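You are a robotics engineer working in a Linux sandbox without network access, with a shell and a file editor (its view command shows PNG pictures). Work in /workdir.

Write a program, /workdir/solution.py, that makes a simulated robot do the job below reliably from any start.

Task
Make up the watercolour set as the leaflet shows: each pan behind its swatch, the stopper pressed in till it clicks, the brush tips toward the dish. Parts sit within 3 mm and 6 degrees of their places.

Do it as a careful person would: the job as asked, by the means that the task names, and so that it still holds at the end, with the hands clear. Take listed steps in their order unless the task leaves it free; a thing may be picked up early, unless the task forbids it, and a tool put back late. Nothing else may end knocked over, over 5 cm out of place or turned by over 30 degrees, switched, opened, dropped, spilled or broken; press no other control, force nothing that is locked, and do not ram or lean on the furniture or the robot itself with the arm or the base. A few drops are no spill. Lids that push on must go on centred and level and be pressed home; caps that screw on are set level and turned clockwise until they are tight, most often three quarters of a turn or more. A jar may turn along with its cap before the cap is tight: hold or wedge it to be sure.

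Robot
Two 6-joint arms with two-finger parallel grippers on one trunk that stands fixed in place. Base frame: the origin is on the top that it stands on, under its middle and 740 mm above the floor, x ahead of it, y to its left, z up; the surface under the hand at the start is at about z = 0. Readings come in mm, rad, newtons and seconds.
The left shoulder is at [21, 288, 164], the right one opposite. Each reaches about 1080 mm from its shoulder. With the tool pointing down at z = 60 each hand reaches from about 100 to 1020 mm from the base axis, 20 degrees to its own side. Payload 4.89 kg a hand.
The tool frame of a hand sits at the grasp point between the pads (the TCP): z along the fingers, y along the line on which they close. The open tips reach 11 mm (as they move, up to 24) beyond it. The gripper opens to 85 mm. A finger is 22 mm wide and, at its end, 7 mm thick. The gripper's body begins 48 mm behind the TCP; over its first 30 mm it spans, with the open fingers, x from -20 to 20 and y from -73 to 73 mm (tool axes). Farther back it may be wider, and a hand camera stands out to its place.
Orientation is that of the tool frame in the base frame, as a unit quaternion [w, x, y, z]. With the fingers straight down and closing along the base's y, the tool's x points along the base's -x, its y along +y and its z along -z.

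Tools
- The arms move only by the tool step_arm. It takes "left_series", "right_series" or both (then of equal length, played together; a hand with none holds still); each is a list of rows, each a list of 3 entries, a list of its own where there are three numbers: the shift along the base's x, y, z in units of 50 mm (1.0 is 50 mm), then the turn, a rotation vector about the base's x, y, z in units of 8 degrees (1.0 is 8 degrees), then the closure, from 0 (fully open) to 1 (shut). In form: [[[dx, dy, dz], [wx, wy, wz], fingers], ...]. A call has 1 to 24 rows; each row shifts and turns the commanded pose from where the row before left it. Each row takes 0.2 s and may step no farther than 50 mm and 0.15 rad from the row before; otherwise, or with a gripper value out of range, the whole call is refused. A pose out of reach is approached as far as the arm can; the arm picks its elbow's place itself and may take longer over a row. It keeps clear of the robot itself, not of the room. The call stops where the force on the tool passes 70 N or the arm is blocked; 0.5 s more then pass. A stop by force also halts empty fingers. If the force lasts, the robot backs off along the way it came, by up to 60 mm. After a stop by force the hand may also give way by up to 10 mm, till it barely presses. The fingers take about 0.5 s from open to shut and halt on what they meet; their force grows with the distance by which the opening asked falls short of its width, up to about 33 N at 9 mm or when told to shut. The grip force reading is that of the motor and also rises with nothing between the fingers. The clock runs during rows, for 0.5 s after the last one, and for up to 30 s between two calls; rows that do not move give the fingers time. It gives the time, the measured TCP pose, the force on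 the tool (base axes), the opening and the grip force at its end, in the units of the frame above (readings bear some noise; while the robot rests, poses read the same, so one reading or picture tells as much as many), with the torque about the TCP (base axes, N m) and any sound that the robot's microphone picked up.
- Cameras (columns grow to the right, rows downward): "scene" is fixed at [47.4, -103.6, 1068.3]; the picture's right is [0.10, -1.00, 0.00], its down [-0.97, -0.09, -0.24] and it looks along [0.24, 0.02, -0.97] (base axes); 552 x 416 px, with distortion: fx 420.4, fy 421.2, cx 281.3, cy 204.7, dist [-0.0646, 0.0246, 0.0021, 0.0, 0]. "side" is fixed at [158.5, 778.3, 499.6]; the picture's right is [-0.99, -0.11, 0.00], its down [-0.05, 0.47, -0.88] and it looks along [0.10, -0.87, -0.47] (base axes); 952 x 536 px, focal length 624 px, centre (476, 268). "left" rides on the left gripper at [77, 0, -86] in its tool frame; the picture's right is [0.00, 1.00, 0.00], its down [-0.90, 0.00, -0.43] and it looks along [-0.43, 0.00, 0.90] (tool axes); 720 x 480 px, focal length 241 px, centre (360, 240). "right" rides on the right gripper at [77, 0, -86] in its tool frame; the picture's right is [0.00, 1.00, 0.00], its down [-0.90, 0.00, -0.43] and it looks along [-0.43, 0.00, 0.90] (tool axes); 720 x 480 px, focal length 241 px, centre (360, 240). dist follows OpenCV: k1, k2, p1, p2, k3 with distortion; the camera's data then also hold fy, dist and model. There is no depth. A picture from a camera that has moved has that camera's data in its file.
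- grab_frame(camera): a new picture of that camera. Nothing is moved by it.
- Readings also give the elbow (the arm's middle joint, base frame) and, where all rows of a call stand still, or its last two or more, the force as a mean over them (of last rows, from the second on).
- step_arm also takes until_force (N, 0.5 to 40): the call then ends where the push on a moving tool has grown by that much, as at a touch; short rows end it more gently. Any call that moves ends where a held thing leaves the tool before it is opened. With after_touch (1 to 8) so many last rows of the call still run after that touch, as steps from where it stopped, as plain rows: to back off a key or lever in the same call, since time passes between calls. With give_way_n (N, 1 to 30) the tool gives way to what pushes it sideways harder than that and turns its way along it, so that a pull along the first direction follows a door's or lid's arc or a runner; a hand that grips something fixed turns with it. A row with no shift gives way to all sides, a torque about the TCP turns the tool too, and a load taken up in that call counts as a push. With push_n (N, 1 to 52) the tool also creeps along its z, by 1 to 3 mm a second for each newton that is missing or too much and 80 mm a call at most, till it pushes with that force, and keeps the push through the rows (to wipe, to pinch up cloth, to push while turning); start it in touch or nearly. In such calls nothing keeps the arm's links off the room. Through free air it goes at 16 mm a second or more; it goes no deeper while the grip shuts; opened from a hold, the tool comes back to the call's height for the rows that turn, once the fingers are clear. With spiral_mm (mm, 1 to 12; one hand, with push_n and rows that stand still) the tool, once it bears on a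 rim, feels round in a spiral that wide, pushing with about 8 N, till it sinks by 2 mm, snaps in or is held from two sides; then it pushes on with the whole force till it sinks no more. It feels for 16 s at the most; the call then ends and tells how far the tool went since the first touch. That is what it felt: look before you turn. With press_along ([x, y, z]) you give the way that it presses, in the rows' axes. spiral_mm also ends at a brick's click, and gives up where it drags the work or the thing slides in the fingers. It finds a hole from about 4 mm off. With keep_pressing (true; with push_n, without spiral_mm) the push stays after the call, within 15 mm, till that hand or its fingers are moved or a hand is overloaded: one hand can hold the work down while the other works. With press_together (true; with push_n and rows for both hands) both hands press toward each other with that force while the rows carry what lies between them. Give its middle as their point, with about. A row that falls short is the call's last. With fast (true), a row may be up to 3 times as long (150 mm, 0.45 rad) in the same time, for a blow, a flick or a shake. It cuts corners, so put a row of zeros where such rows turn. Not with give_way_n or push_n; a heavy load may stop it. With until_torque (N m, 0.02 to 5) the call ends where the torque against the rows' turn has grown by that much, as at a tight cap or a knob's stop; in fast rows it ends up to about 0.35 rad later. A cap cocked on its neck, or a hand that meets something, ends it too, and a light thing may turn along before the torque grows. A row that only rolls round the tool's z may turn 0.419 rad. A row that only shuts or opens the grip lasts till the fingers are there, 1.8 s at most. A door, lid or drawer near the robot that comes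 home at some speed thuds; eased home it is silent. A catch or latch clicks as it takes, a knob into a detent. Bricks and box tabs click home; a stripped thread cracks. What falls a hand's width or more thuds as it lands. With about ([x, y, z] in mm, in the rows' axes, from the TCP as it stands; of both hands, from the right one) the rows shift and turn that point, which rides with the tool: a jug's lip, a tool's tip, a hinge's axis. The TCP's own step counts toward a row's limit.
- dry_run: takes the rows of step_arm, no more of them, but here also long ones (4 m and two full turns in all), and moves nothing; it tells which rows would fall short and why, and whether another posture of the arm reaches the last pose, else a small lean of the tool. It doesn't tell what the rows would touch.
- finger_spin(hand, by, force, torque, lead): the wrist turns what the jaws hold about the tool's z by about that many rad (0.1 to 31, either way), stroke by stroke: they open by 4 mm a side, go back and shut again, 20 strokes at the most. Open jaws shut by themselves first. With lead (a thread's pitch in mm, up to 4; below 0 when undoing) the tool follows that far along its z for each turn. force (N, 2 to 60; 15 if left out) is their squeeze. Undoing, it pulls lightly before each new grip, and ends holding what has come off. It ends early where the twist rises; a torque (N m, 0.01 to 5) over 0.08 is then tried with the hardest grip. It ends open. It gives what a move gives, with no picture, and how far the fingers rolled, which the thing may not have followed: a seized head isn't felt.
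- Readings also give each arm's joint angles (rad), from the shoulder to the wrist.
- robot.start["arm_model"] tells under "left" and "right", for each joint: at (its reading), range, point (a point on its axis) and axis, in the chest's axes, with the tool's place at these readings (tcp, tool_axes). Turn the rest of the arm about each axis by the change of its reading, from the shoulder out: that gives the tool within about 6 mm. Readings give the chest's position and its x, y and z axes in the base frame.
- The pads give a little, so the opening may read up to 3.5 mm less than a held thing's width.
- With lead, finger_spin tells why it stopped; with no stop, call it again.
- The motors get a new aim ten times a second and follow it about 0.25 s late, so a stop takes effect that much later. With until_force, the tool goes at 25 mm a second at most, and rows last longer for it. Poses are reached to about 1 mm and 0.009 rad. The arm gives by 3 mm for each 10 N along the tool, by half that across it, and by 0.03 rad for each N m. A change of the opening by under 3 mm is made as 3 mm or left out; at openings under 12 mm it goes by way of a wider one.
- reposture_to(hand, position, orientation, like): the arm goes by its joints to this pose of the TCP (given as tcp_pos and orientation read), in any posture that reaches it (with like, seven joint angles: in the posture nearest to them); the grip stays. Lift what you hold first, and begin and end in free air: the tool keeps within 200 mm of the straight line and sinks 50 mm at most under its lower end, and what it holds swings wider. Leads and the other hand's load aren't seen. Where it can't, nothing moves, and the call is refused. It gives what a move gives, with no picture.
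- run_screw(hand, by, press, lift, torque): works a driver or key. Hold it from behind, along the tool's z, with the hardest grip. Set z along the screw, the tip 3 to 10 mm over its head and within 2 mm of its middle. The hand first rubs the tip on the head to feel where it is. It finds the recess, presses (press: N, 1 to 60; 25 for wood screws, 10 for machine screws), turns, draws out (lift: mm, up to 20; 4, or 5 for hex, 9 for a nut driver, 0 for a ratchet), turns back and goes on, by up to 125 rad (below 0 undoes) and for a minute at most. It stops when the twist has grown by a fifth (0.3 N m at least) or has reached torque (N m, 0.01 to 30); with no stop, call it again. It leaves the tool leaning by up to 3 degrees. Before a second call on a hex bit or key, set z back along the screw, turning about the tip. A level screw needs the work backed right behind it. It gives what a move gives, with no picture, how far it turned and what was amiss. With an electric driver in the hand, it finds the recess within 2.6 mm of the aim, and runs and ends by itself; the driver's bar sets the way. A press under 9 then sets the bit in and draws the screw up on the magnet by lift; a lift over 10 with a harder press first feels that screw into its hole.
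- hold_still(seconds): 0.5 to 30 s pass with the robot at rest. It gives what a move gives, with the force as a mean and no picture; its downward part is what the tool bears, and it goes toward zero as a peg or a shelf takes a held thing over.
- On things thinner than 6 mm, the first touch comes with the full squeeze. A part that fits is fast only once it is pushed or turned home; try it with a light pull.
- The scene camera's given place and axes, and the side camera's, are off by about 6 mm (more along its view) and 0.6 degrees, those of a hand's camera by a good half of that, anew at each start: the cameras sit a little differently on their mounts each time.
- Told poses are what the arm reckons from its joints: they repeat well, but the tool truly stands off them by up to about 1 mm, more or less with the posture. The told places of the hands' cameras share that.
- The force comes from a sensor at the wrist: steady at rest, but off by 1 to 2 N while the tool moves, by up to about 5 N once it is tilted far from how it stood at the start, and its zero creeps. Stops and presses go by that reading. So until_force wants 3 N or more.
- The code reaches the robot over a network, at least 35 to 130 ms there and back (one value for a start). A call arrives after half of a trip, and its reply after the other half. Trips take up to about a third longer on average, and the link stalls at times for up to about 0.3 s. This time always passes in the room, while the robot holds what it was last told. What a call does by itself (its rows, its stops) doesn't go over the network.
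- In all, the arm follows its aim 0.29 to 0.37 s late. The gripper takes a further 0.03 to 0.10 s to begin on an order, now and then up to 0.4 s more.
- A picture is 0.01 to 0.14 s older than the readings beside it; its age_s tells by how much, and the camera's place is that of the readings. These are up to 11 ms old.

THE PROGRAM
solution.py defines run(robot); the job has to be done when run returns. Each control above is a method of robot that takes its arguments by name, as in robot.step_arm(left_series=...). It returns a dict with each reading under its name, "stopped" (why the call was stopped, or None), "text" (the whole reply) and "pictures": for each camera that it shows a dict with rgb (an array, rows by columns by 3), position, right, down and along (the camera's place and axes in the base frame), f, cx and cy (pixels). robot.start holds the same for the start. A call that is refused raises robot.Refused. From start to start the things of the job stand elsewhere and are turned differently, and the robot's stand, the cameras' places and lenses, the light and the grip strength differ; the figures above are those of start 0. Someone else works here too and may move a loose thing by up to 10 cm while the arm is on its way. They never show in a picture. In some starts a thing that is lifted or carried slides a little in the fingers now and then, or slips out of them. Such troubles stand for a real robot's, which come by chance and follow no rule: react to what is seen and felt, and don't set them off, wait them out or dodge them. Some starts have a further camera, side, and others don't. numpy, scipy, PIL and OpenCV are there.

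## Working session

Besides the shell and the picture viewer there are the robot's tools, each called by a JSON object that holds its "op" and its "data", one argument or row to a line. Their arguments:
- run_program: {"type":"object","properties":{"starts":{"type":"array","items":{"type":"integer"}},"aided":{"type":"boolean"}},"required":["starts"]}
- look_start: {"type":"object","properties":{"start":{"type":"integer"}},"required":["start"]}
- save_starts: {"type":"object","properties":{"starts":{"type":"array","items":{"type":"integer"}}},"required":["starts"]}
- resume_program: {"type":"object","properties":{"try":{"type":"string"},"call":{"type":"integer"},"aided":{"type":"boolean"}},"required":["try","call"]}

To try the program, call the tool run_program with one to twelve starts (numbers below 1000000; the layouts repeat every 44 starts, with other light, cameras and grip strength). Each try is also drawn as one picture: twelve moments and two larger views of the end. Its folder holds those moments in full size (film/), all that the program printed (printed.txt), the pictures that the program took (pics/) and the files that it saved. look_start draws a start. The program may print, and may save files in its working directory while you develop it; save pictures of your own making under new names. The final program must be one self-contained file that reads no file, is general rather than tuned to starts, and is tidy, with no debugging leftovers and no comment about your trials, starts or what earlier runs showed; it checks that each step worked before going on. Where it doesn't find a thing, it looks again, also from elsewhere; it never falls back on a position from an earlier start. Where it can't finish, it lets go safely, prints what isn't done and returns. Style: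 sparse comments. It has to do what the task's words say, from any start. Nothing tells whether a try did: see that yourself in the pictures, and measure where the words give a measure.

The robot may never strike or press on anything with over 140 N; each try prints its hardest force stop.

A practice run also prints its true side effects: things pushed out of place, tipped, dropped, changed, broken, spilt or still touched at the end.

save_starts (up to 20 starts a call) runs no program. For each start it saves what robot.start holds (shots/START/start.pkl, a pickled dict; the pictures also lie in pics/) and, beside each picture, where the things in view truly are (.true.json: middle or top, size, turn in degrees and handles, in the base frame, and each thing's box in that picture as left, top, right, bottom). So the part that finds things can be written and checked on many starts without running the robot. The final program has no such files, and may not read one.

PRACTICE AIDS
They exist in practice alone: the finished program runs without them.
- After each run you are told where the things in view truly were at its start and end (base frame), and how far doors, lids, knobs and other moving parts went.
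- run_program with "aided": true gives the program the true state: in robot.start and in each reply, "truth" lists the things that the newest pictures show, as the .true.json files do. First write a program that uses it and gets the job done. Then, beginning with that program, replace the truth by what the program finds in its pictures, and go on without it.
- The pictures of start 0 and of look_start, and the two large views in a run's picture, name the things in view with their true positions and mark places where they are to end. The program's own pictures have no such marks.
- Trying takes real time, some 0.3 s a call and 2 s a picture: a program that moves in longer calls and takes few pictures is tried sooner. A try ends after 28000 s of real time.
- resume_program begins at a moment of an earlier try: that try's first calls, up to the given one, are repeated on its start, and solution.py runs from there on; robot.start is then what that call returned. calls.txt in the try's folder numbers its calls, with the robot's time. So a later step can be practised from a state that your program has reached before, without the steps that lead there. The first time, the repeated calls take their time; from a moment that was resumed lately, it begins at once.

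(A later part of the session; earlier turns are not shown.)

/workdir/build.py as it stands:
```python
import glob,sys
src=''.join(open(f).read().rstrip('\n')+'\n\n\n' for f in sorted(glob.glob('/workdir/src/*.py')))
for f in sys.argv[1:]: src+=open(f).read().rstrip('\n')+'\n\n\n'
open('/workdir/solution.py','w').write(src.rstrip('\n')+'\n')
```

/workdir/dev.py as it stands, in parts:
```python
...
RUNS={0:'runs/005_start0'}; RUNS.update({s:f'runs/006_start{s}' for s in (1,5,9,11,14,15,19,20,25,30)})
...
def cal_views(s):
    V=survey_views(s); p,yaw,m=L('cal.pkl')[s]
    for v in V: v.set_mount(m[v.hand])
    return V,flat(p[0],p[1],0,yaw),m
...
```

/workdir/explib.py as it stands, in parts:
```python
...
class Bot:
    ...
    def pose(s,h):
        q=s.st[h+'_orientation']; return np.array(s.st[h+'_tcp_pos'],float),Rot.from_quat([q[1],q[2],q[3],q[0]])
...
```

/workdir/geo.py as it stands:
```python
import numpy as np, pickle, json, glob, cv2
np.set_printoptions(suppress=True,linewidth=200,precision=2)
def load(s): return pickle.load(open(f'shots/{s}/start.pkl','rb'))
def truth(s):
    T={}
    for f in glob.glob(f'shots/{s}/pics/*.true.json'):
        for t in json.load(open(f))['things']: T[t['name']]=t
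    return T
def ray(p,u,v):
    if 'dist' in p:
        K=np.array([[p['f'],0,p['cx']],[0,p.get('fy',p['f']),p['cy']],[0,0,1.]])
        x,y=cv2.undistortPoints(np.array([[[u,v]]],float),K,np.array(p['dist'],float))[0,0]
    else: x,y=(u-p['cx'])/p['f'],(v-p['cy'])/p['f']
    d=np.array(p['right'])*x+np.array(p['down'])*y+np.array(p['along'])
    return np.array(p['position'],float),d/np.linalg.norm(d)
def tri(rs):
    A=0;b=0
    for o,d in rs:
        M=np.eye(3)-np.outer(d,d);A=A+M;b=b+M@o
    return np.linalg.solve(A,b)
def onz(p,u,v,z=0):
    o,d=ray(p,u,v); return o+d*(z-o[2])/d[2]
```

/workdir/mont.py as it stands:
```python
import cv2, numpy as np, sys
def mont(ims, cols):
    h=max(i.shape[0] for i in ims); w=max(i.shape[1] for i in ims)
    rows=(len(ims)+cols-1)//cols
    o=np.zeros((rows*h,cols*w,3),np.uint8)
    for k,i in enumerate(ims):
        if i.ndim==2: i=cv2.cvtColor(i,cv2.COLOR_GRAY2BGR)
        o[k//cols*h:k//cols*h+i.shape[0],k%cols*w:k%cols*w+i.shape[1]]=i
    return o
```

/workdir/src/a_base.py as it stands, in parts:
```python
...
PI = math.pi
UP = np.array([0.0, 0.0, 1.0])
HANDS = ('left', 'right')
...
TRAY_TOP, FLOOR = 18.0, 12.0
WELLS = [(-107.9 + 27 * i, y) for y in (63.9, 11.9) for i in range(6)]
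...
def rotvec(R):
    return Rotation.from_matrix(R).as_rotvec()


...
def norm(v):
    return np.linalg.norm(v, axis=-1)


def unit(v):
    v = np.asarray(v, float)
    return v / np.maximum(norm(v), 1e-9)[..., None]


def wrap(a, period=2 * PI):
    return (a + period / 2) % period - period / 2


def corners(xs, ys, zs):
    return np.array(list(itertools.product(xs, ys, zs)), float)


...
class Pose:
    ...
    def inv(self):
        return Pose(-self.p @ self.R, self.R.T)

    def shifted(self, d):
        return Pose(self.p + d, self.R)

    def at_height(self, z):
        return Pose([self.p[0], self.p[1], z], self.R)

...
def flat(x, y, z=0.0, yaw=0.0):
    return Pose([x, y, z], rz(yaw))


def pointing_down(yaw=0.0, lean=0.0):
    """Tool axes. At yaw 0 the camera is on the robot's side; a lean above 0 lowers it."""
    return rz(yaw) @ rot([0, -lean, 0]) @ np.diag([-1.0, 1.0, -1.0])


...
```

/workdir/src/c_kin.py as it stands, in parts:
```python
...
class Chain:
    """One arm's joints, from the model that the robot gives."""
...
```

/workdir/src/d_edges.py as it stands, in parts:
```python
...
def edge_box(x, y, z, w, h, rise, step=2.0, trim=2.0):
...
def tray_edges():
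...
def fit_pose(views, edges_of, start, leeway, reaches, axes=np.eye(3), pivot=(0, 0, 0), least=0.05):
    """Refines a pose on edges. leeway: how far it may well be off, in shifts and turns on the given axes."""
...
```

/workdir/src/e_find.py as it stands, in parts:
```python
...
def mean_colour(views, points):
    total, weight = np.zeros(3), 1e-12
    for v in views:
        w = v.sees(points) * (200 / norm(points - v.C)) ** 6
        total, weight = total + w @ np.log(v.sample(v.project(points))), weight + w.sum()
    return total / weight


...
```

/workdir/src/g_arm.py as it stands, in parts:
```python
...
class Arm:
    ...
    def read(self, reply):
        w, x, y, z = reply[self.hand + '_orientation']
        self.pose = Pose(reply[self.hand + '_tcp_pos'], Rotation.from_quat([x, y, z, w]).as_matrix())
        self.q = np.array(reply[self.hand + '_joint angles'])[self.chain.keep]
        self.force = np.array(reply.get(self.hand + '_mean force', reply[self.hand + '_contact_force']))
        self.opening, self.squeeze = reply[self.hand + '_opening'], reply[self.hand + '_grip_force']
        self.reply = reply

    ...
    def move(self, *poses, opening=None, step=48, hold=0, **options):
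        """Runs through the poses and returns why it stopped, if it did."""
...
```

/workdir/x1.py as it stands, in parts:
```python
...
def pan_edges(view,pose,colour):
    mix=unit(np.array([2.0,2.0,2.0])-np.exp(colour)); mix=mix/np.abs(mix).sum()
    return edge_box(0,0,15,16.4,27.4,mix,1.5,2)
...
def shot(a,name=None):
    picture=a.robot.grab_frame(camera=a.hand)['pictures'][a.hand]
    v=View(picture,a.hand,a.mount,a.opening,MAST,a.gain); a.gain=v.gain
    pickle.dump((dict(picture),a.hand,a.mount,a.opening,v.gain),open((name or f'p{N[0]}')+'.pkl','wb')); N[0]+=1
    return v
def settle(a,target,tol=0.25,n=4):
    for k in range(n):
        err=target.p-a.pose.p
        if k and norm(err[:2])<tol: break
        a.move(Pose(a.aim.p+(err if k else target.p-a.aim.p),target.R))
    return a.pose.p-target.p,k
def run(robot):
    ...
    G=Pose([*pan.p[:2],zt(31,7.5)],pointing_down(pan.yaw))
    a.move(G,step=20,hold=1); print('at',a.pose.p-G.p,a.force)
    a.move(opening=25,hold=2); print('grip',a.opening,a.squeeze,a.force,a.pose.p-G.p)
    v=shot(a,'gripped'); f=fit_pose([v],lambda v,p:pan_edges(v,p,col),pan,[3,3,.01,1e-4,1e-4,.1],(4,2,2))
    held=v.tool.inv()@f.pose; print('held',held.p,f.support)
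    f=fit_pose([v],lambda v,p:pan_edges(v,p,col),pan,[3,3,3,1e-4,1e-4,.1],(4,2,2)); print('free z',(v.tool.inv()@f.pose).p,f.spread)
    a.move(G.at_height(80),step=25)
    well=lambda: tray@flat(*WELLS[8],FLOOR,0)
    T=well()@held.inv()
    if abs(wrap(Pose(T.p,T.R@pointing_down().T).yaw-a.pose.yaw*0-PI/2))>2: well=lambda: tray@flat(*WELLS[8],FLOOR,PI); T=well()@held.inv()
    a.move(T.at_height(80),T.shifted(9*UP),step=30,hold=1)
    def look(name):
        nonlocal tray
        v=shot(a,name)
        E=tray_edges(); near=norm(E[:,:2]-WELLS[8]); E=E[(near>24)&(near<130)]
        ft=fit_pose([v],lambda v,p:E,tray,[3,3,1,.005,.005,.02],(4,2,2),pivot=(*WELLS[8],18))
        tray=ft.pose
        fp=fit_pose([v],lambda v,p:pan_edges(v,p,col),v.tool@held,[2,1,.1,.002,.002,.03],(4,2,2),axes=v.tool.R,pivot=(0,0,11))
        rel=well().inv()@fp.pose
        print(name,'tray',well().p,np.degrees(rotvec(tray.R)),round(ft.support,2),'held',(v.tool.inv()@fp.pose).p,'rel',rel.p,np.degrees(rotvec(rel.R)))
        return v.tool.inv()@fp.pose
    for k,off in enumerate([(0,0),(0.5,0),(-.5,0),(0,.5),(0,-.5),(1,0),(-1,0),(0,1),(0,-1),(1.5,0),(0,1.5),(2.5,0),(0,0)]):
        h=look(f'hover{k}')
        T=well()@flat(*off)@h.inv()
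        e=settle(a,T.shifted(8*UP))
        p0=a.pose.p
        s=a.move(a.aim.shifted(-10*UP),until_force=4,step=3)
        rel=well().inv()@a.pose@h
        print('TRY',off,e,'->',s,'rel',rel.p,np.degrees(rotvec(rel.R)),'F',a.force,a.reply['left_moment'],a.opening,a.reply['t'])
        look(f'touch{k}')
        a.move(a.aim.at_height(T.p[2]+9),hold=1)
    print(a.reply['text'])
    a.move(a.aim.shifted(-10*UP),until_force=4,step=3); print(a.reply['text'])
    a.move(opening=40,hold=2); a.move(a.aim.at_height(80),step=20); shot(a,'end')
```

```bash
cd /workdir && sed 's/stopped in row \([0-9]*\).*as far along as the tool got/STOP\1/' runs/007_start0/printed.txt | head -48
```

```text
tray [305.31 -49.55   0.  ] -90.037811282912 [ 1.32 -6.28 -0.77  0.01  0.   -0.  ]
[246. 263.   0.] 60.000001669652114 [-0.02 -0.37 -0.64]
pan [246.45 262.97   0.  ] 53.65140915287546 1.0 50
at [ 0.75 -0.07  2.32] [ 0.  -0.7  0.8]
grip 31.2 18.9 [-0.19 -1.02  1.17] [ 0.75 -0.07  2.52]
held [ 0.78 -0.13 34.62] 0.96
free z [ 2.47 -0.06 32.47] [0.3  0.41 0.62 0.   0.   0.01]
hover0 tray [317.4    4.62  12.13] [ -0.07   0.07 -90.01] 0.98 held [ 0.77 -0.18 34.59] rel [ 0.46 -0.24 12.51] [-0.03  0.04  0.5 ]
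TRY (0, 0) (array([-0.  , -0.2 , -0.52]), 3) -> STOP4 rel [-0.09  0.43 -0.62] [ 0.06 -0.01  0.49] F [ 0.5 -0.8  1. ] [0.12, 0.07, 0.02] 31.2 32.9
touch0 tray [317.36   4.8   11.95] [ -0.11   0.08 -90.  ] 0.99 held [ 0.77 -0.18 34.59] rel [ 0.51 -0.31 -0.09] [-0.03  0.    0.49]
hover1 tray [317.46   4.78  12.  ] [ -0.09   0.07 -90.04] 0.98 held [ 0.77 -0.17 34.59] rel [ 0.63 -0.18  9.16] [-0.03  0.01  0.47]
TRY (0.5, 0) (array([ 0.03, -0.16, -0.29]), 3) -> STOP4 rel [ 0.45 -0.19  4.81] [ 0.05 -0.02 -0.02] F [-0.5 -0.7  1.3] [0.03, -0.03, 0.0] 31.2 39.6
touch1 tray [317.41   4.67  12.35] [ -0.08   0.05 -90.02] 0.97 held [ 0.76 -0.17 34.59] rel [ 1.09 -0.96  5.18] [-0.02  0.02 -0.08]
hover2 tray [317.41   4.9   12.04] [ -0.1    0.06 -90.01] 0.98 held [ 0.76 -0.17 34.59] rel [ 1.1  -0.97  9.14] [-0.04 -0.01 -0.12]
TRY (-0.5, 0) (array([ 0.16,  0.51, -0.72]), 3) -> STOP4 rel [-0.77  0.18  4.38] [ 0.05 -0.03 -0.13] F [-0.2  0.   0.5] [0.03, 0.04, 0.0] 31.2 46.4
touch2 tray [317.35   5.03  11.84] [ -0.12   0.06 -90.01] 0.98 held [ 0.75 -0.17 34.59] rel [-0.03 -0.56  4.82] [-0.03 -0.01 -0.17]
hover3 tray [317.43   4.84  12.18] [ -0.09   0.06 -90.02] 0.98 held [ 0.76 -0.17 34.59] rel [-0.06 -0.65  9.38] [-0.04  0.01 -0.18]
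TRY (0, 0.5) (array([-0.25, -0.02,  0.34]), 3) -> STOP4 rel [-0.2   0.3   3.84] [ 0.06 -0.03 -0.19] F [-0.6 -0.3 -0.2] [0.0, 0.01, -0.01] 31.2 53.3
touch3 tray [317.29   4.79  12.13] [ -0.1    0.05 -90.02] 0.98 held [ 0.76 -0.16 34.59] rel [ 0.62 -0.34  4.38] [ 0.03  0.03 -0.2 ]
hover4 tray [317.25   4.82  12.11] [ -0.1    0.07 -90.01] 0.98 held [ 0.76 -0.18 34.59] rel [ 0.55 -0.51  9.94] [-0.04  0.02 -0.19]
TRY (0, -0.5) (array([-0.17, -0.1 ,  0.31]), 1) -> STOP4 rel [ 0.02 -0.5   4.51] [ 0.04 -0.03  0.28] F [-0.4 -0.8  0.8] [0.09, 0.04, 0.01] 31.2 57.1
touch4 tray [317.01   4.6   12.16] [ -0.09   0.07 -90.01] 0.98 held [ 0.77 -0.16 34.59] rel [ 0.48 -0.83  4.99] [-0.    0.02  0.27]
hover5 tray [317.43   4.69  12.08] [ -0.1    0.06 -90.01] 0.98 held [ 0.77 -0.17 34.59] rel [ 0.53 -0.9   9.69] [-0.04 -0.01  0.28]
TRY (1, 0) (array([ 0.35, -0.17,  0.24]), 3) -> STOP4 rel [ 0.95 -0.21  4.84] [-0.1   0.29  0.09] F [ 0.8 -2.1  2.3] [-0.01, 0.08, 0.02] 31.2 64.0
touch5 tray [317.18   5.18  11.99] [ -0.07   0.06 -90.03] 0.98 held [ 0.78 -0.17 34.58] rel [ 1.09 -0.74  5.22] [-0.17  0.36  0.12]
hover6 tray [317.21   5.05  12.06] [ -0.09   0.07 -90.02] 0.99 held [ 0.77 -0.16 34.58] rel [ 1.03 -0.72  9.19] [-0.22  0.25  0.06]
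TRY (-1, 0) (array([ 0.66, -0.04,  0.06]), 3) -> STOP4 rel [-1.27 -0.47  4.77] [-0.19  0.22 -0.1 ] F [ 0.4 -0.1  0.8] [0.06, 0.08, 0.0] 31.2 70.7
touch6 tray [317.44   5.13  12.26] [ -0.09   0.06 -90.  ] 0.99 held [ 0.76 -0.16 34.58] rel [-0.6  -1.03  5.21] [-0.2   0.23  0.06]
hover7 tray [317.33   5.12  12.03] [ -0.1    0.05 -90.03] 0.98 held [ 0.77 -0.17 34.58] rel [-0.46 -1.19  9.34] [-0.2  -0.23  0.07]
TRY (0, 1) (array([ 0.16, -0.12,  0.19]), 3) -> STOP4 rel [-0.25  0.73 -0.61] [-0.19 -0.28 -0.1 ] F [ 0.2 -0.6 -0.1] [0.08, 0.01, 0.02] 31.2 77.0
touch7 tray [317.33   4.96  12.04] [ -0.11   0.06 -90.01] 0.99 held [ 0.77 -0.17 34.58] rel [ 0.5   0.14 -0.08] [-0.21 -0.23  0.05]
hover8 tray [317.07   5.2   11.9 ] [ -0.1    0.06 -89.97] 0.98 held [ 0.78 -0.16 34.58] rel [0.26 0.47 9.47] [-0.21 -0.23 -0.05]
TRY (0, -1) (array([-0.09, -0.41, -0.08]), 3) -> STOP4 rel [-0.49 -0.67  5.32] [ 0.37 -0.21 -0.23] F [-0.8  0.1  0.5] [-0.02, 0.01, 0.01] 31.2 83.8
touch8 tray [317.24   5.27  12.03] [ -0.08   0.05 -89.95] 0.98 held [ 0.77 -0.16 34.58] rel [ 0.22 -1.37  5.62] [ 0.33 -0.15 -0.09]
hover9 tray [317.18   5.02  12.12] [ -0.1    0.08 -89.96] 0.98 held [ 0.78 -0.17 34.58] rel [ 0.94 -1.29  9.07] [ 0.28 -0.17 -0.05]
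TRY (1.5, 0) (array([-0.5 , -0.22, -1.  ]), 3) -> STOP4 rel [1.65 0.08 4.61] [-0.2   0.22  0.45] F [ 0.2 -0.2 -0.6] [0.04, 0.03, 0.0] 31.2 90.6
touch9 tray [317.02   6.1   12.23] [ -0.12   0.05 -89.96] 0.99 held [ 0.78 -0.17 34.58] rel [ 1.09 -0.45  5.26] [-0.23  0.26  0.45]
hover10 tray [317.1    5.97  12.  ] [ -0.13   0.06 -89.99] 0.98 held [ 0.77 -0.16 34.58] rel [ 0.93 -0.48  9.5 ] [-0.29  0.26  0.46]
TRY (0, 1.5) (array([ 0.06, -0.07, -0.18]), 1) -> STOP4 rel [-0.09  0.82  3.63] [-0.21  0.19 -0.19] F [-0.1 -0.1 -0.4] [0.03, 0.0, 0.0] 31.2 94.6
touch10 tray [316.67   6.04  12.04] [ -0.1    0.08 -89.94] 0.98 held [ 0.77 -0.16 34.58] rel [0.37 0.1  4.16] [-0.24  0.29 -0.11]
hover11 tray [316.72   6.03  12.03] [ -0.07   0.06 -89.94] 0.98 held [ 0.78 -0.16 34.58] rel [0.21 0.87 9.74] [-0.25  0.32 -0.09]
TRY (2.5, 0) (array([ 0.18, -0.12, -0.61]), 2) -> STOP3 rel [2.29 0.27 5.39] [ 0.39 -0.19 -0.24] F [-0.5 -0.3  0.9] [0.03, -0.07, 0.0] 31.2 99.3
touch11 tray [316.93   6.07  12.13] [ -0.12   0.06 -89.92] 0.98 held [ 0.77 -0.16 34.58] rel [ 3.  -0.3  5.8] [ 0.29 -0.15 -0.12]
hover12 tray [316.81   6.06  12.23] [ -0.1    0.06 -89.94] 0.98 held [ 0.77 -0.16 34.58] rel [ 3.09 -0.15  9.54] [ 0.29 -0.17 -0.08]
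TRY (0, 0) (array([ 0.06,  0.15, -0.12]), 1) -> STOP4 rel [0.32 0.12 3.38] [-0.19 -0.28  0.32] F [-0.6 -0.6 -0.2] [0.09, -0.03, -0.02] 31.2 103.3
touch12 tray [316.78   6.28  11.97] [ -0.13   0.04 -89.93] 0.98 held [ 0.76 -0.16 34.58] rel [ 0.6  -0.37  4.29] [-0.18 -0.26  0.39]
t: 104.6
left_tcp_pos: [316.6, 7.7, 56.2]
```

```bash
cd /workdir && cat > t4.py <<'E'
exec(open('dev.py').read())
np.set_printoptions(precision=4)
for s in range(0,12,2):
    d=geo.load(s)
    for h in HANDS:
        p=d['pictures'][h]; w,x,y,z=d[h+'_orientation']; T=Pose(d[h+'_tcp_pos'],Rotation.from_quat([x,y,z,w]).as_matrix())
        ch=Chain(d['arm_model'][h],d['chest position'],d['chest axes'])
        A=np.array([p['right'],p['down'],p['along']]).T; c=T.inv()@Pose(p['position'],A)
        print(s,h,c.p,np.degrees(np.arctan2(-c.R[0,2],c.R[2,2])),c.R[:,0],p['f'],p['position'],p['along'])
E
python t4.py
```

```text
0 left [ 76.1   0.3 -86.4] 25.519511580395932 [0.0018 1.     0.0012] 241.3 [467.8 137.2 394.5] [ 0.4308 -0.0004 -0.9024]
0 right [ 76.5      0.5718 -85.899 ] 25.51189247851582 [0.0008 1.     0.0018] 241.3 [ 436.5 -226.1  374.5] [ 0.4307  0.0005 -0.9025]
2 left [ 77.   -0.9 -86.8] 25.545132069801433 [ 0.0011  1.     -0.0005] 241.3 [567.5 290.7 359.4] [ 0.4312  0.0009 -0.9022]
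2 right [ 76.9  -0.8 -85.7] 25.5990660161949 [-0.0002  1.      0.    ] 241.3 [ 461.5 -159.7  425.5] [ 0.4321 -0.     -0.9019]
4 left [ 76.5      0.7264 -86.8016] 25.537501827070518 [-0.0001  1.     -0.0014] 241.3 [523.6 234.4 325.9] [ 0.4311 -0.0007 -0.9023]
4 right [ 76.8   0.5 -85.5] 25.537491833296716 [-0.0003  1.     -0.001 ] 241.3 [ 557.5 -242.6  360.1] [ 0.4311  0.0008 -0.9023]
6 left [ 77.5   0.2 -86.8] 25.506701491862998 [-0.001  1.     0.   ] 241.3 [515.7 471.9 352.3] [ 0.4306 -0.0004 -0.9025]
6 right [ 77.3      0.3714 -85.6994] 25.52469216537321 [-0.0004  1.      0.001 ] 241.3 [481.2 -50.4 382.4] [ 0.4309  0.0007 -0.9024]
8 left [ 77.4018  -0.918  -86.3982] 25.460707684574377 [-0.0026  1.     -0.0023] 241.3 [396.7 386.2 425.1] [ 0.4299 -0.     -0.9029]
8 right [ 76.843   -0.7715 -85.5919] 25.56422929695933 [-0.0009  1.     -0.0025] 241.3 [ 469.5 -124.9  423.1] [ 0.4279  0.     -0.9038]
10 left [ 76.4736  -0.2    -86.7472] 25.518816221370326 [ 0.0018  1.     -0.0009] 241.3 [455.  180.1 406.5] [ 0.429   0.0016 -0.9033]
10 right [ 76.3282  -0.1    -85.9528] 25.499760396624108 [ 0.0011  1.     -0.0003] 241.3 [ 630.1 -379.8  329.1] [ 0.4323  0.0007 -0.9017]
```

```bash
cd /workdir && python - <<'E'
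s=open('x1.py').read()
a=s.index("    T=well()@held.inv()\n    if abs")
s=s[:a]+'''    T=well()@held.inv()
    def wrist(T): return a.q[5]+wrap((T@Pose([0,0,0],pointing_down().T)).yaw-(a.pose@Pose([0,0,0],pointing_down().T)).yaw)
    if abs(wrist(T))>1.8: well=lambda: tray@flat(*WELLS[8],FLOOR,PI); T=well()@held.inv()
    a.move(T.at_height(80),T.shifted(9*UP),step=30,hold=1)
    def look(name,pr=True):
        nonlocal tray
        v=shot(a,name)
        E=tray_edges(); near=norm(E[:,:2]-WELLS[8]); E=E[(near>24)&(near<130)]
        ft=fit_pose([v],lambda v,p:E,tray,[3,3,1,.005,.005,.02],(4,2,2),pivot=(*WELLS[8],18))
        tray=ft.pose
        fp=fit_pose([v],lambda v,p:pan_edges(v,p,col),v.tool@held,[2,1,.1,.002,.002,.03],(4,2,2),axes=v.tool.R,pivot=(0,0,11))
        rel=well().inv()@fp.pose
        if pr: print('     ',name,'tray',well().p,'held',(v.tool.inv()@fp.pose).p,'rel',rel.p,np.degrees(rotvec(rel.R)))
        return a.pose.inv()@fp.pose
    def short(s): return s and s[:17]
    for k,(off,mode) in enumerate([((0,0),0),((0,0),0),((0.7,0),0),((-.7,0),0),((0,.7),0),((0,-.7),0),((1.2,0),0),((-1.2,0),0),((0,1.2),0),((0,-1.2),0),((1.8,0),0),((0,-1.8),0),((-2.5,0),0),((1.5,1.5),0),((1.5,0),1),((-2,2),1),((0,-3),1),((0,0),0)]):
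        h=look(f'hover{k}',False)
        T=well()@flat(*off)@h.inv()
        e=settle(a,T.shifted(7.5*UP),0.3,3)
        r0=(well().inv()@a.pose@h).p; t0=well().p
        if mode==0:
            s=a.move(a.aim.shifted(-12*UP),until_force=10,step=3)
        else:
            s=a.move(hold=3,push_n=8,spiral_mm=4); a.aim=a.pose; print(a.reply['text'].split('chest axes')[1].split('\\n',1)[-1])
        rel=well().inv()@a.pose@h
        print('TRY',off,mode,r0,'->',short(s),'rel',rel.p,'F',a.force,a.opening,a.reply['t'])
        look(f'touch{k}'); print('      tray moved',well().p-t0)
        a.move(a.aim.at_height(T.p[2]+9),hold=1)
    a.move(a.aim.shifted(-10*UP),until_force=4,step=3)
    a.move(opening=40,hold=2); a.move(a.aim.at_height(80),step=20); shot(a,'end')
'''
open('x2.py','w').write(s)
E
python build.py x2.py
```

```text
(no output)
```

{"op": "run_program", "data": {
  "starts": [0,1]
}}

```text
start 0: the program ran to its end; ended at 167 s after 145 calls; force stops 0; side effects: none; picture: runs/008_start0/film.png
truly, at the start (base frame, mm): yellow paint pan middle [303.0, 108.0, 8.0], turned -90.0 degrees; orange paint pan middle [125.0, 102.0, 8.0], turned -122.0 degrees; red paint pan middle [378.0, 218.0, 8.0], turned -89.0 degrees; pink paint pan middle [309.0, 328.0, 8.0], turned -88.0 degrees; purple paint pan middle [343.0, 125.0, 8.0], turned -180.0 degrees; blue paint pan middle [359.0, 334.0, 8.0], turned -121.0 degrees; teal paint pan middle [243.0, 168.0, 8.0], turned -89.0 degrees; green paint pan middle [371.0, 169.0, 8.0], turned -94.0 degrees; beige paint pan middle [178.0, 176.0, 8.0], turned -57.0 degrees; brown paint pan middle [246.0, 262.0, 8.0], turned -127.0 degrees; grey paint pan middle [110.0, 35.0, 8.0], turned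 -86.0 degrees; black paint pan middle [226.0, 114.0, 8.0], turned -68.0 degrees; mixing dish middle [236.0, -353.0, 9.0], turned -178.0 degrees; water pot middle [250.0, -463.0, 21.0], turned 8.0 degrees; brush rest middle [260.0, -232.0, 12.0], turned -28.0 degrees; small cane brush middle [393.0, -302.0, 24.0], turned -90.0 degrees
truly, at the end (base frame, mm): yellow paint pan middle [303.0, 108.0, 8.0], turned -90.0 degrees; orange paint pan middle [125.0, 102.0, 8.0], turned -122.0 degrees; red paint pan middle [378.0, 218.0, 8.0], turned -89.0 degrees; pink paint pan middle [309.0, 328.0, 8.0], turned -88.0 degrees; purple paint pan middle [343.0, 125.0, 8.0], turned -180.0 degrees; blue paint pan middle [359.0, 334.0, 8.0], turned -121.0 degrees; teal paint pan middle [243.0, 168.0, 8.0], turned -89.0 degrees; green paint pan middle [371.0, 169.0, 8.0], turned -94.0 degrees; beige paint pan middle [178.0, 176.0, 8.0], turned -57.0 degrees; brown paint pan middle [314.0, 9.0, 20.0], turned 90.0 degrees; grey paint pan middle [110.0, 35.0, 8.0], turned -86.0 degrees; black paint pan middle [226.0, 114.0, 8.0], turned -68.0 degrees; mixing dish middle [236.0, -353.0, 9.0], turned -178.0 degrees; water pot middle [250.0, -463.0, 21.0], turned 8.0 degrees; brush rest middle [260.0, -232.0, 12.0], turned -28.0 degrees; small cane brush middle [393.0, -302.0, 24.0], turned -90.0 degrees
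7
      touch9 tray [317.28   5.96  12.1 ] held [-0.6  -0.07 34.92] rel [ 0.25 -0.33 -0.37] [ 0.07  0.12 -0.  ]
      tray moved [-0.21 -0.11 -0.09]
TRY (1.8, 0) 0 [ 1.69 -0.08  7.83] -> stopped in row 4  rel [1.25 0.46 4.83] F [0.2 1.  0.8] 30.8 92.6
      touch10 tray [317.4    6.19  12.18] held [-0.6  -0.07 34.92] rel [1.36 0.51 4.81] [ 0.11  0.19 -0.03]
      tray moved [ 0.35 -0.01  0.04]
TRY (0, -1.8) 0 [-0.05 -1.98  8.04] -> stopped in row 4  rel [ 0.15 -1.78  5.14] F [ 0.1 -0.5  0.6] 30.8 98.4
      touch11 tray [317.43   6.16  12.32] held [-0.67 -0.06 34.92] rel [ 0.49 -1.96  5.13] [ 0.12 -0.37  0.19]
      tray moved [ 0.33  0.22 -0.02]
TRY (-2.5, 0) 0 [-2.9  -0.03  7.22] -> stopped in row 4  rel [-2.9  -0.13  4.82] F [ 0.6 -0.4  0. ] 30.8 104.4
      touch12 tray [317.31   6.16  12.07] held [-1.22 -0.09 34.92] rel [-2.27 -0.14  4.93] [0.11 0.02 0.1 ]
      tray moved [ 0.02  0.04 -0.09]
TRY (1.5, 1.5) 0 [0.95 1.34 7.93] -> stopped in row 4  rel [ 1.25  0.71 -1.07] F [-0.6  0.   0.9] 30.8 110.5
      touch13 tray [317.53   6.08  12.17] held [-1.21 -0.09 34.92] rel [ 1.09  0.5  -0.94] [0.16 0.08 0.13]
      tray moved [ 0.18 -0.2   0.  ]
: [[1.0, 0.0, 0.0001], [0.0, 1.0, 0.0], [-0.0001, 0.0, 1.0]]
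TRY (1.5, 0) 1 [ 1.25 -0.69  6.62] -> None rel [ 1.2  -0.17 -1.18] F [-0.04  0.1   7.54] 30.8 132.9
      touch14 tray [316.66   6.42  12.27] held [-1.26 -0.12 34.92] rel [ 1.54  0.23 -1.34] [-0.03 -0.29 -0.93]
      tray moved [-0.61  0.13  0.1 ]
stopped in row 3 (left hand): it sank and bears again, or is held from two sides; the commanded pose is now the measured one
TRY (-2, 2) 1 [-2.33  2.06  7.15] -> stopped in row 3  rel [-0.33 -0.96 -1.05] F [-0.48  0.64  7.29] 30.8 144.1
      touch15 tray [315.95   7.84  12.19] held [-1.27 -0.1  34.92] rel [ 1.02  0.3  -1.24] [-0.13  0.2   0.22]
      tray moved [-0.88  1.18 -0.06]
stopped in row 3 (left hand): it sank and bears again, or is held from two sides; the commanded pose is now the measured one
TRY (0, -3) 1 [-0.53 -3.62  7.39] -> stopped in row 3  rel [ 1.09 -0.65 -1.42] F [-0.6  -0.25  7.16] 30.8 155.4
      touch16 tray [315.21   7.67  12.18] held [-1.27 -0.09 34.92] rel [ 1.06 -0.3  -1.32] [-0.07 -0.31  0.08]
      tray moved [-0.75 -0.21 -0.07]
TRY (0, 0) 0 [ 0.03 -0.66  7.39] -> stopped in row 4  rel [ 0.42 -0.68 -1.11] F [ 0.4 -0.1  0.6] 30.8 161.5
      touch17 tray [314.89   8.61  12.33] held [-1.27 -0.1  34.92] rel [ 1.02 -0.27 -1.31] [-0.06 -0.29  0.04]
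      tray moved [-0.23  0.69  0.  ]

start 1: the program ran to its end; ended at 173 s after 141 calls; force stops 0; side effects: none; picture: runs/008_start1/film.png
truly, at the start (base frame, mm): yellow paint pan middle [130.0, 183.0, 8.0], turned -52.0 degrees; orange paint pan middle [128.0, 234.0, 8.0], turned -81.0 degrees; red paint pan middle [316.0, 284.0, 8.0], turned -91.0 degrees; pink paint pan middle [247.0, 380.0, 8.0], turned -85.0 degrees; purple paint pan middle [367.0, 184.0, 8.0], turned -5.0 degrees; blue paint pan middle [197.0, 387.0, 8.0], turned -101.0 degrees; teal paint pan middle [262.0, 280.0, 8.0], turned -63.0 degrees; green paint pan middle [308.0, 183.0, 8.0], turned -118.0 degrees; beige paint pan middle [177.0, 281.0, 8.0], turned -101.0 degrees; brown paint pan middle [256.0, 337.0, 8.0], turned -88.0 degrees; grey paint pan middle [210.0, 169.0, 8.0], turned -114.0 degrees; black paint pan middle [222.0, 231.0, 8.0], turned -131.0 degrees; mixing dish middle [91.0, -235.0, 9.0], turned -93.0 degrees; water pot middle [34.0, -155.0, 21.0], turned 70.0 degrees; brush rest middle [118.0, 65.0, 12.0], turned -164.0 degrees; small cane brush middle [343.0, -252.0, 24.0], turned -90.0 degrees
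truly, at the end (base frame, mm): yellow paint pan middle [130.0, 183.0, 8.0], turned -52.0 degrees; orange paint pan middle [128.0, 234.0, 8.0], turned -81.0 degrees; red paint pan middle [262.0, 50.0, 20.0], turned 91.0 degrees; pink paint pan middle [247.0, 380.0, 8.0], turned -85.0 degrees; purple paint pan middle [367.0, 184.0, 8.0], turned -5.0 degrees; blue paint pan middle [197.0, 387.0, 8.0], turned -101.0 degrees; teal paint pan middle [262.0, 280.0, 8.0], turned -63.0 degrees; green paint pan middle [308.0, 183.0, 8.0], turned -118.0 degrees; beige paint pan middle [177.0, 281.0, 8.0], turned -101.0 degrees; brown paint pan middle [256.0, 337.0, 8.0], turned -88.0 degrees; grey paint pan middle [210.0, 169.0, 8.0], turned -114.0 degrees; black paint pan middle [222.0, 231.0, 8.0], turned -131.0 degrees; mixing dish middle [91.0, -235.0, 9.0], turned -93.0 degrees; water pot middle [34.0, -155.0, 21.0], turned 70.0 degrees; brush rest middle [118.0, 65.0, 12.0], turned -164.0 degrees; small cane brush middle [343.0, -252.0, 24.0], turned -90.0 degrees
[ 0.23 -0.39 -0.07]
      tray moved [ 0.3  -0.14  0.19]
TRY (0, -1.2) 0 [ 0.43 -1.4   7.71] -> stopped in row 4  rel [ 0.38 -0.84  6.91] F [0.1 0.6 1. ] 30.8 81.9
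      touch9 tray [265.32  52.01  12.22] held [ 0.44  0.26 32.79] rel [ 0.61 -0.29  7.02] [-0.11  0.21 -0.25]
      tray moved [-0.62  0.17 -0.22]
TRY (1.8, 0) 0 [2.08 0.1  7.36] -> stopped in row 3  rel [2.18 0.3  7.26] F [-1.1  1.   2. ] 30.8 86.3
      touch10 tray [264.77  52.03  12.32] held [ 0.43  0.26 32.79] rel [1.96 0.08 6.98] [-0.24 -0.27  0.12]
      tray moved [-0.17  0.04  0.23]
TRY (0, -1.8) 0 [ 0.23 -1.38  8.16] -> stopped in row 3  rel [-0.06 -1.48  7.26] F [0.  1.  0.4] 30.8 89.9
      touch11 tray [263.69  52.31  12.28] held [-0.03  0.24 32.79] rel [ 0.75 -0.32  7.07] [ 0.4   0.19 -0.86]
      tray moved [-0.95  0.04 -0.04]
TRY (-2.5, 0) 0 [-2.55 -0.39  7.77] -> stopped in row 4  rel [-2.65 -0.49  2.57] F [ 0.  -0.6  1.4] 30.8 95.4
      touch12 tray [263.22  53.47  12.22] held [ 0.05  0.26 32.79] rel [-1.79 -0.13  2.34] [-0.28  0.06 -0.08]
      tray moved [-0.44  1.09 -0.06]
TRY (1.5, 1.5) 0 [1.42 1.83 7.54] -> stopped in row 3  rel [1.62 1.93 7.44] F [-0.9  0.6  1.3] 30.8 98.8
      touch13 tray [264.57  52.84  12.21] held [ 0.23  0.3  32.81] rel [1.01 0.68 7.23] [ 0.11 -0.05  0.55]
      tray moved [ 1.42 -0.61 -0.03]
: [[1.0, 0.0, 0.0001], [0.0, 1.0, 0.0], [-0.0001, 0.0, 1.0]]
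TRY (1.5, 0) 1 [ 1.99 -0.1   7.21] -> None rel [-2.17  2.81  2.3 ] F [-0.82  0.32  7.94] 30.8 120.2
      touch14 tray [266.71  53.63  12.33] held [ 0.37  0.28 32.79] rel [-1.61  0.37  2.4 ] [-0.37  1.02 -0.04]
      tray moved [2.24 0.7  0.19]
: [[1.0, 0.0, 0.0001], [0.0, 1.0, 0.0], [-0.0001, 0.0, 1.0]]
TRY (-2, 2) 1 [-1.59  2.59  7.36] -> None rel [-0.83  2.25  2.66] F [-0.56  0.6   7.79] 31.2 141.8
      touch15 tray [269.34  51.83  12.35] held [ 0.63  0.14 32.81] rel [-1.58 -0.31  2.64] [ 0.2  -0.02 -0.09]
      tray moved [ 2.53 -1.27  0.  ]
: [[1.0, 0.0, 0.0001], [0.0, 1.0, 0.0], [-0.0001, 0.0, 1.0]]
TRY (0, -3) 1 [ 0.17 -3.09  6.41] -> None rel [ 0.36 -3.09  2.32] F [-0.49  0.72  8.  ] 31.2 162.4
      touch16 tray [265.38  50.14  12.25] held [ 0.63  0.13 32.81] rel [-1.41 -0.32  2.4 ] [-0.65  0.38 -0.07]
      tray moved [-2.86 -1.94  0.01]
TRY (0, 0) 0 [-0.62  0.75  7.67] -> stopped in row 3  rel [-0.52  0.85  6.67] F [-1.4  0.1  1.7] 25.1 167.6
      touch17 tray [266.41  49.52  12.02] held [-0.39  0.06 32.8 ] rel [-1.59  0.79  6.46] [-0.12  0.   -0.07]
      tray moved [ 0.07 -0.1   0.22]
```

```bash
cd /workdir && for s in 0 1; do sed 's/stopped in row \([0-9]*\)/STOP\1/' runs/008_start$s/printed.txt | head -38; done
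```

```text
tray [305.5  -49.37   0.  ] -89.99221994308375 [ 1.35 -6.06 -0.83  0.01  0.   -0.  ]
[246. 263.   0.] 52.499999753398306 [-0.03 -0.38 -0.64]
pan [246.34 263.02   0.  ] 53.70390500624534 1.0 50
at [-0.34 -1.02  2.92] [ 0.1 -0.3 -0.2]
grip 30.8 19.3 [ 0.22 -0.26 -0.19] [-0.34 -1.02  3.02]
held [-0.46 -0.01 34.95] 1.0
free z [ 1.22 -0.02 32.86] [0.3  0.4  0.6  0.   0.   0.01]
TRY (0, 0) 0 [-0.07  0.33  6.86] -> STOP4  rel [-0.07  0.42 -0.24] F [-0.1 -0.3  0.9] 30.8 34.3
      touch0 tray [317.34   4.62  12.21] held [-0.51 -0.08 34.92] rel [ 0.04  0.3  -0.08] [-0.03 -0.12 -0.06]
      tray moved [-0.01  0.34  0.03]
TRY (0, 0) 0 [0.39 0.4  7.61] -> STOP4  rel [0.19 0.39 0.01] F [0.4 0.6 1.6] 30.8 40.3
      touch1 tray [317.5    4.41  12.11] held [-0.52 -0.08 34.92] rel [ 0.07  0.26 -0.07] [-0.02 -0.11 -0.04]
      tray moved [ 0.08 -0.08  0.21]
TRY (0.7, 0) 0 [1.23 0.3  7.5 ] -> STOP4  rel [1.13 0.6  4.5 ] F [ 0.1 -0.5 -0.6] 30.8 46.4
      touch2 tray [317.26   4.42  12.3 ] held [-0.51 -0.08 34.92] rel [0.91 0.28 4.51] [-0.05 -0.07 -0.1 ]
      tray moved [-0.28 -0.21  0.09]
TRY (-0.7, 0) 0 [-0.9   0.06  7.75] -> STOP4  rel [-0.69  0.33  0.05] F [ 0.6 -0.1  1.4] 30.8 52.6
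      touch3 tray [317.4    4.73  12.21] held [-0.52 -0.08 34.92] rel [ 0.05  0.01 -0.02] [ 0.22  0.24 -0.12]
      tray moved [-0.01  0.43  0.14]
TRY (0, 0.7) 0 [-0.01  1.02  7.52] -> STOP4  rel [0.29 0.81 5.02] F [-1.3  0.1  0.8] 30.8 58.5
      touch4 tray [317.71   5.08  12.16] held [-0.57 -0.07 34.92] rel [0.41 0.96 4.99] [ 0.21  0.3  -0.16]
      tray moved [ 0.45  0.09 -0.02]
TRY (0, -0.7) 0 [-0.17 -1.08  7.21] -> STOP4  rel [ 0.33 -0.4   0.01] F [ 0.3 -0.6  2.1] 30.8 64.7
      touch5 tray [317.5    5.31  12.19] held [-0.57 -0.09 34.92] rel [ 0.52 -0.43 -0.15] [-0.19 -0.23 -0.09]
      tray moved [-0.13  0.29 -0.01]
TRY (1.2, 0) 0 [1.36 0.13 7.1 ] -> STOP4  rel [1.26 0.02 4.4 ] F [ 0.7 -0.4 -0.9] 30.8 68.6
      touch6 tray [317.46   4.89  12.28] held [-0.59 -0.07 34.92] rel [0.93 0.19 4.51] [ 0.16 -0.19  0.34]
      tray moved [-0.21 -0.18  0.35]
TRY (-1.2, 0) 0 [-0.76  0.21  6.93] -> STOP4  rel [-0.87 -0.2  -0.28] F [ 1.2 -1.5  2. ] 30.8 74.6
      touch7 tray [317.44   5.97  12.14] held [-0.6  -0.07 34.92] rel [ 0.14  0.02 -0.32] [0.09 0.08 0.02]
      tray moved [-0.13  1.14 -0.06]
TRY (0, 1.2) 0 [-0.24  1.43  7.38] -> STOP4  rel [0.07 1.12 5.08] F [-1.2 -0.5  0.6] 30.8 80.4
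      touch8 tray [317.42   6.09  12.13] held [-0.6  -0.08 34.92] rel [-0.23  1.13  4.99] [0.05 0.08 0.05]
      tray moved [-0.04  0.14  0.03]
TRY (0, -1.2) 0 [ 0.07 -0.94  7.48] -> STOP4  rel [ 0.17 -0.95 -0.12] F [ 0.3 -0.5  0.7] 30.8 86.7
      touch9 tray [317.28   5.96  12.1 ] held [-0.6  -0.07 34.92] rel [ 0.25 -0.33 -0.37] [ 0.07  0.12 -0.  ]
      tray moved [-0.21 -0.11 -0.09]
TRY (1.8, 0) 0 [ 1.69 -0.08  7.83] -> STOP4  rel [1.25 0.46 4.83] F [0.2 1.  0.8] 30.8 92.6
tray [254.64  -0.68   0.  ] -90.0149498561233 [ 0.5  -3.28 -2.1   0.   -0.    0.  ]
[316. 283.   0.] 82.49999717312977 [ 0.48 -0.64 -0.66]
pan [315.46 283.22   0.  ] 88.80063280746283 1.0 50
at [-0.96 -0.52  0.52] [-0.2 -0.4  0.7]
grip 30.8 21.0 [-0.43 -0.16  1.09] [-0.96 -0.52  0.62]
held [-1.45  0.07 32.8 ] 1.0
free z [-0.78  0.13 31.88] [0.19 0.74 0.96 0.   0.   0.01]
TRY (0, 0) 0 [0.58 0.24 7.98] -> STOP3  rel [0.1  0.44 7.49] F [0.  0.9 0.6] 30.8 35.2
      touch0 tray [266.69  53.15  12.54] held [ 0.29  0.29 32.79] rel [0.85 0.28 7.22] [ 0.17  0.3  -0.3 ]
      tray moved [-0.24 -0.19  0.35]
TRY (0, 0) 0 [0.68 0.15 7.28] -> STOP3  rel [0.87 0.25 7.28] F [-0.2  0.   1.4] 30.8 40.5
      touch1 tray [266.62  52.63  12.31] held [ 0.29  0.29 32.79] rel [0.16 0.42 7.17] [ 0.14 -0.28 -0.3 ]
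      tray moved [-0.2  -0.54  0.17]
TRY (0.7, 0) 0 [ 0.89 -0.26  7.33] -> STOP3  rel [ 0.95 -0.11  7.33] F [-0.8  0.2  1.5] 30.8 45.7
      touch2 tray [266.72  52.62  12.33] held [ 0.38  0.29 32.79] rel [1.01 0.04 7.32] [-0.04  0.2   0.39]
      tray moved [-0.15  0.02  0.09]
TRY (-0.7, 0) 0 [0.06 0.02 6.97] -> STOP3  rel [-0.04  0.21  6.97] F [-0.8  0.   1.4] 30.8 51.1
      touch3 tray [266.72  52.59  12.15] held [ 0.37  0.29 32.79] rel [-0.08  0.27  7.16] [-0.15 -0.28  0.4 ]
      tray moved [ 0.07  0.07 -0.24]
TRY (0, 0.7) 0 [0.   0.69 7.85] -> STOP3  rel [0.   0.59 7.35] F [-1.1  0.9  0.8] 30.8 55.4
      touch4 tray [266.69  52.43  12.15] held [ 0.45  0.29 32.79] rel [-0.31  0.6   7.23] [-0.05  0.15 -0.23]
      tray moved [ 0.13 -0.06 -0.09]
TRY (0, -0.7) 0 [ 0.51 -1.07  7.34] -> STOP3  rel [ 0.51 -0.87  7.24] F [0.2 0.1 2.3] 30.8 60.7
      touch5 tray [265.81  52.68  12.39] held [ 0.44  0.29 32.79] rel [ 0.51 -0.14  7.1 ] [-0.16 -0.27 -0.36]
      tray moved [-1.08  0.22  0.  ]
TRY (1.2, 0) 0 [0.9  0.44 7.92] -> STOP3  rel [0.9  0.44 7.22] F [-0.2 -0.1  1.2] 30.8 65.8
      touch6 tray [265.79  52.83  12.2 ] held [ 0.44  0.29 32.79] rel [1.2  0.65 7.18] [-0.08  0.2   0.15]
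      tray moved [ 0.09  0.27 -0.06]
TRY (-1.2, 0) 0 [-1.04 -0.11  7.71] -> STOP4  rel [-0.94 -0.01  2.31] F [-0.5 -0.1  1.3] 30.8 71.3
      touch7 tray [265.93  51.82  12.36] held [ 0.49  0.24 32.79] rel [-1.98 -0.14  2.41] [-0.05  0.2   0.01]
      tray moved [ 0.03 -0.75 -0.16]
TRY (0, 1.2) 0 [0.87 1.32 7.88] -> STOP3  rel [1.12 0.96 7.39] F [-1.6 -0.2  1.1] 30.8 76.6
      touch8 tray [266.12  51.9   12.36] held [ 0.46  0.26 32.79] rel [0.75 0.65 7.2 ] [ 0.23 -0.39 -0.07]
      tray moved [ 0.3  -0.14  0.19]
TRY (0, -1.2) 0 [ 0.43 -1.4   7.71] -> STOP4  rel [ 0.38 -0.84  6.91] F [0.1 0.6 1. ] 30.8 81.9
      touch9 tray [265.32  52.01  12.22] held [ 0.44  0.26 32.79] rel [ 0.61 -0.29  7.02] [-0.11  0.21 -0.25]
      tray moved [-0.62  0.17 -0.22]
TRY (1.8, 0) 0 [2.08 0.1  7.36] -> STOP3  rel [2.18 0.3  7.26] F [-1.1  1.   2. ] 30.8 86.3
```

```bash
cd /workdir && cat > t4.py <<'E'
exec(open('dev.py').read())
def pan_edges(colour):
    mix=unit(np.array([2.0,2.0,2.0])-np.exp(colour)); mix=mix/np.abs(mix).sum()
    return edge_box(0,0,15,16.4,27.4,mix,1.5,2)
allz=[]
for s in RUNS:
    V,tr,m=cal_views(s); T={k:v for k,v in geo.truth(s).items() if 'pan' in k}; out=[]
    for k,t in T.items():
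        P=flat(t['centre'][0],t['centre'][1],0,np.radians(t['yaw'])); col=mean_colour(V,P(corners((-4,0,4),(-9,-3,3,9),(15,))))
        E=pan_edges(col); W=[v for v in V if norm(v.C-P.p)<400]
        f=fit_pose(W,lambda v,p:E,P,[3,3,5,1e-4,1e-4,.1],(2,2,2))
        if f.spread[2]<0.25: out.append(f.pose.p-P.p)
    print(s,len(out),np.mean(out,0),np.std(out,0)); allz.append(np.mean(out,0))
print(np.mean(allz,0))
E
python t4.py
```

```text
0 11 [0.11 0.39 0.39] [0.27 0.25 0.27]
1 8 [-0.2  -0.64  0.2 ] [0.27 0.32 0.18]
5 4 [-0.66 -0.6   0.17] [0.22 0.2  0.27]
9 9 [-0.52  0.98  0.54] [0.4  0.18 0.23]
11 8 [-0.3   0.65  0.36] [0.29 0.25 0.29]
14 8 [-0.36  0.73  0.62] [0.4  0.32 0.49]
15 6 [-1.    0.86  0.16] [0.42 0.19 0.42]
19 8 [0.42 0.65 0.39] [0.36 0.26 0.25]
20 9 [-0.29 -0.74  0.23] [0.33 0.24 0.25]
25 10 [-0.2   0.62  0.04] [0.4  0.33 0.3 ]
30 6 [0.39 0.76 0.44] [0.22 0.25 0.24]
[-0.24  0.33  0.32]
```

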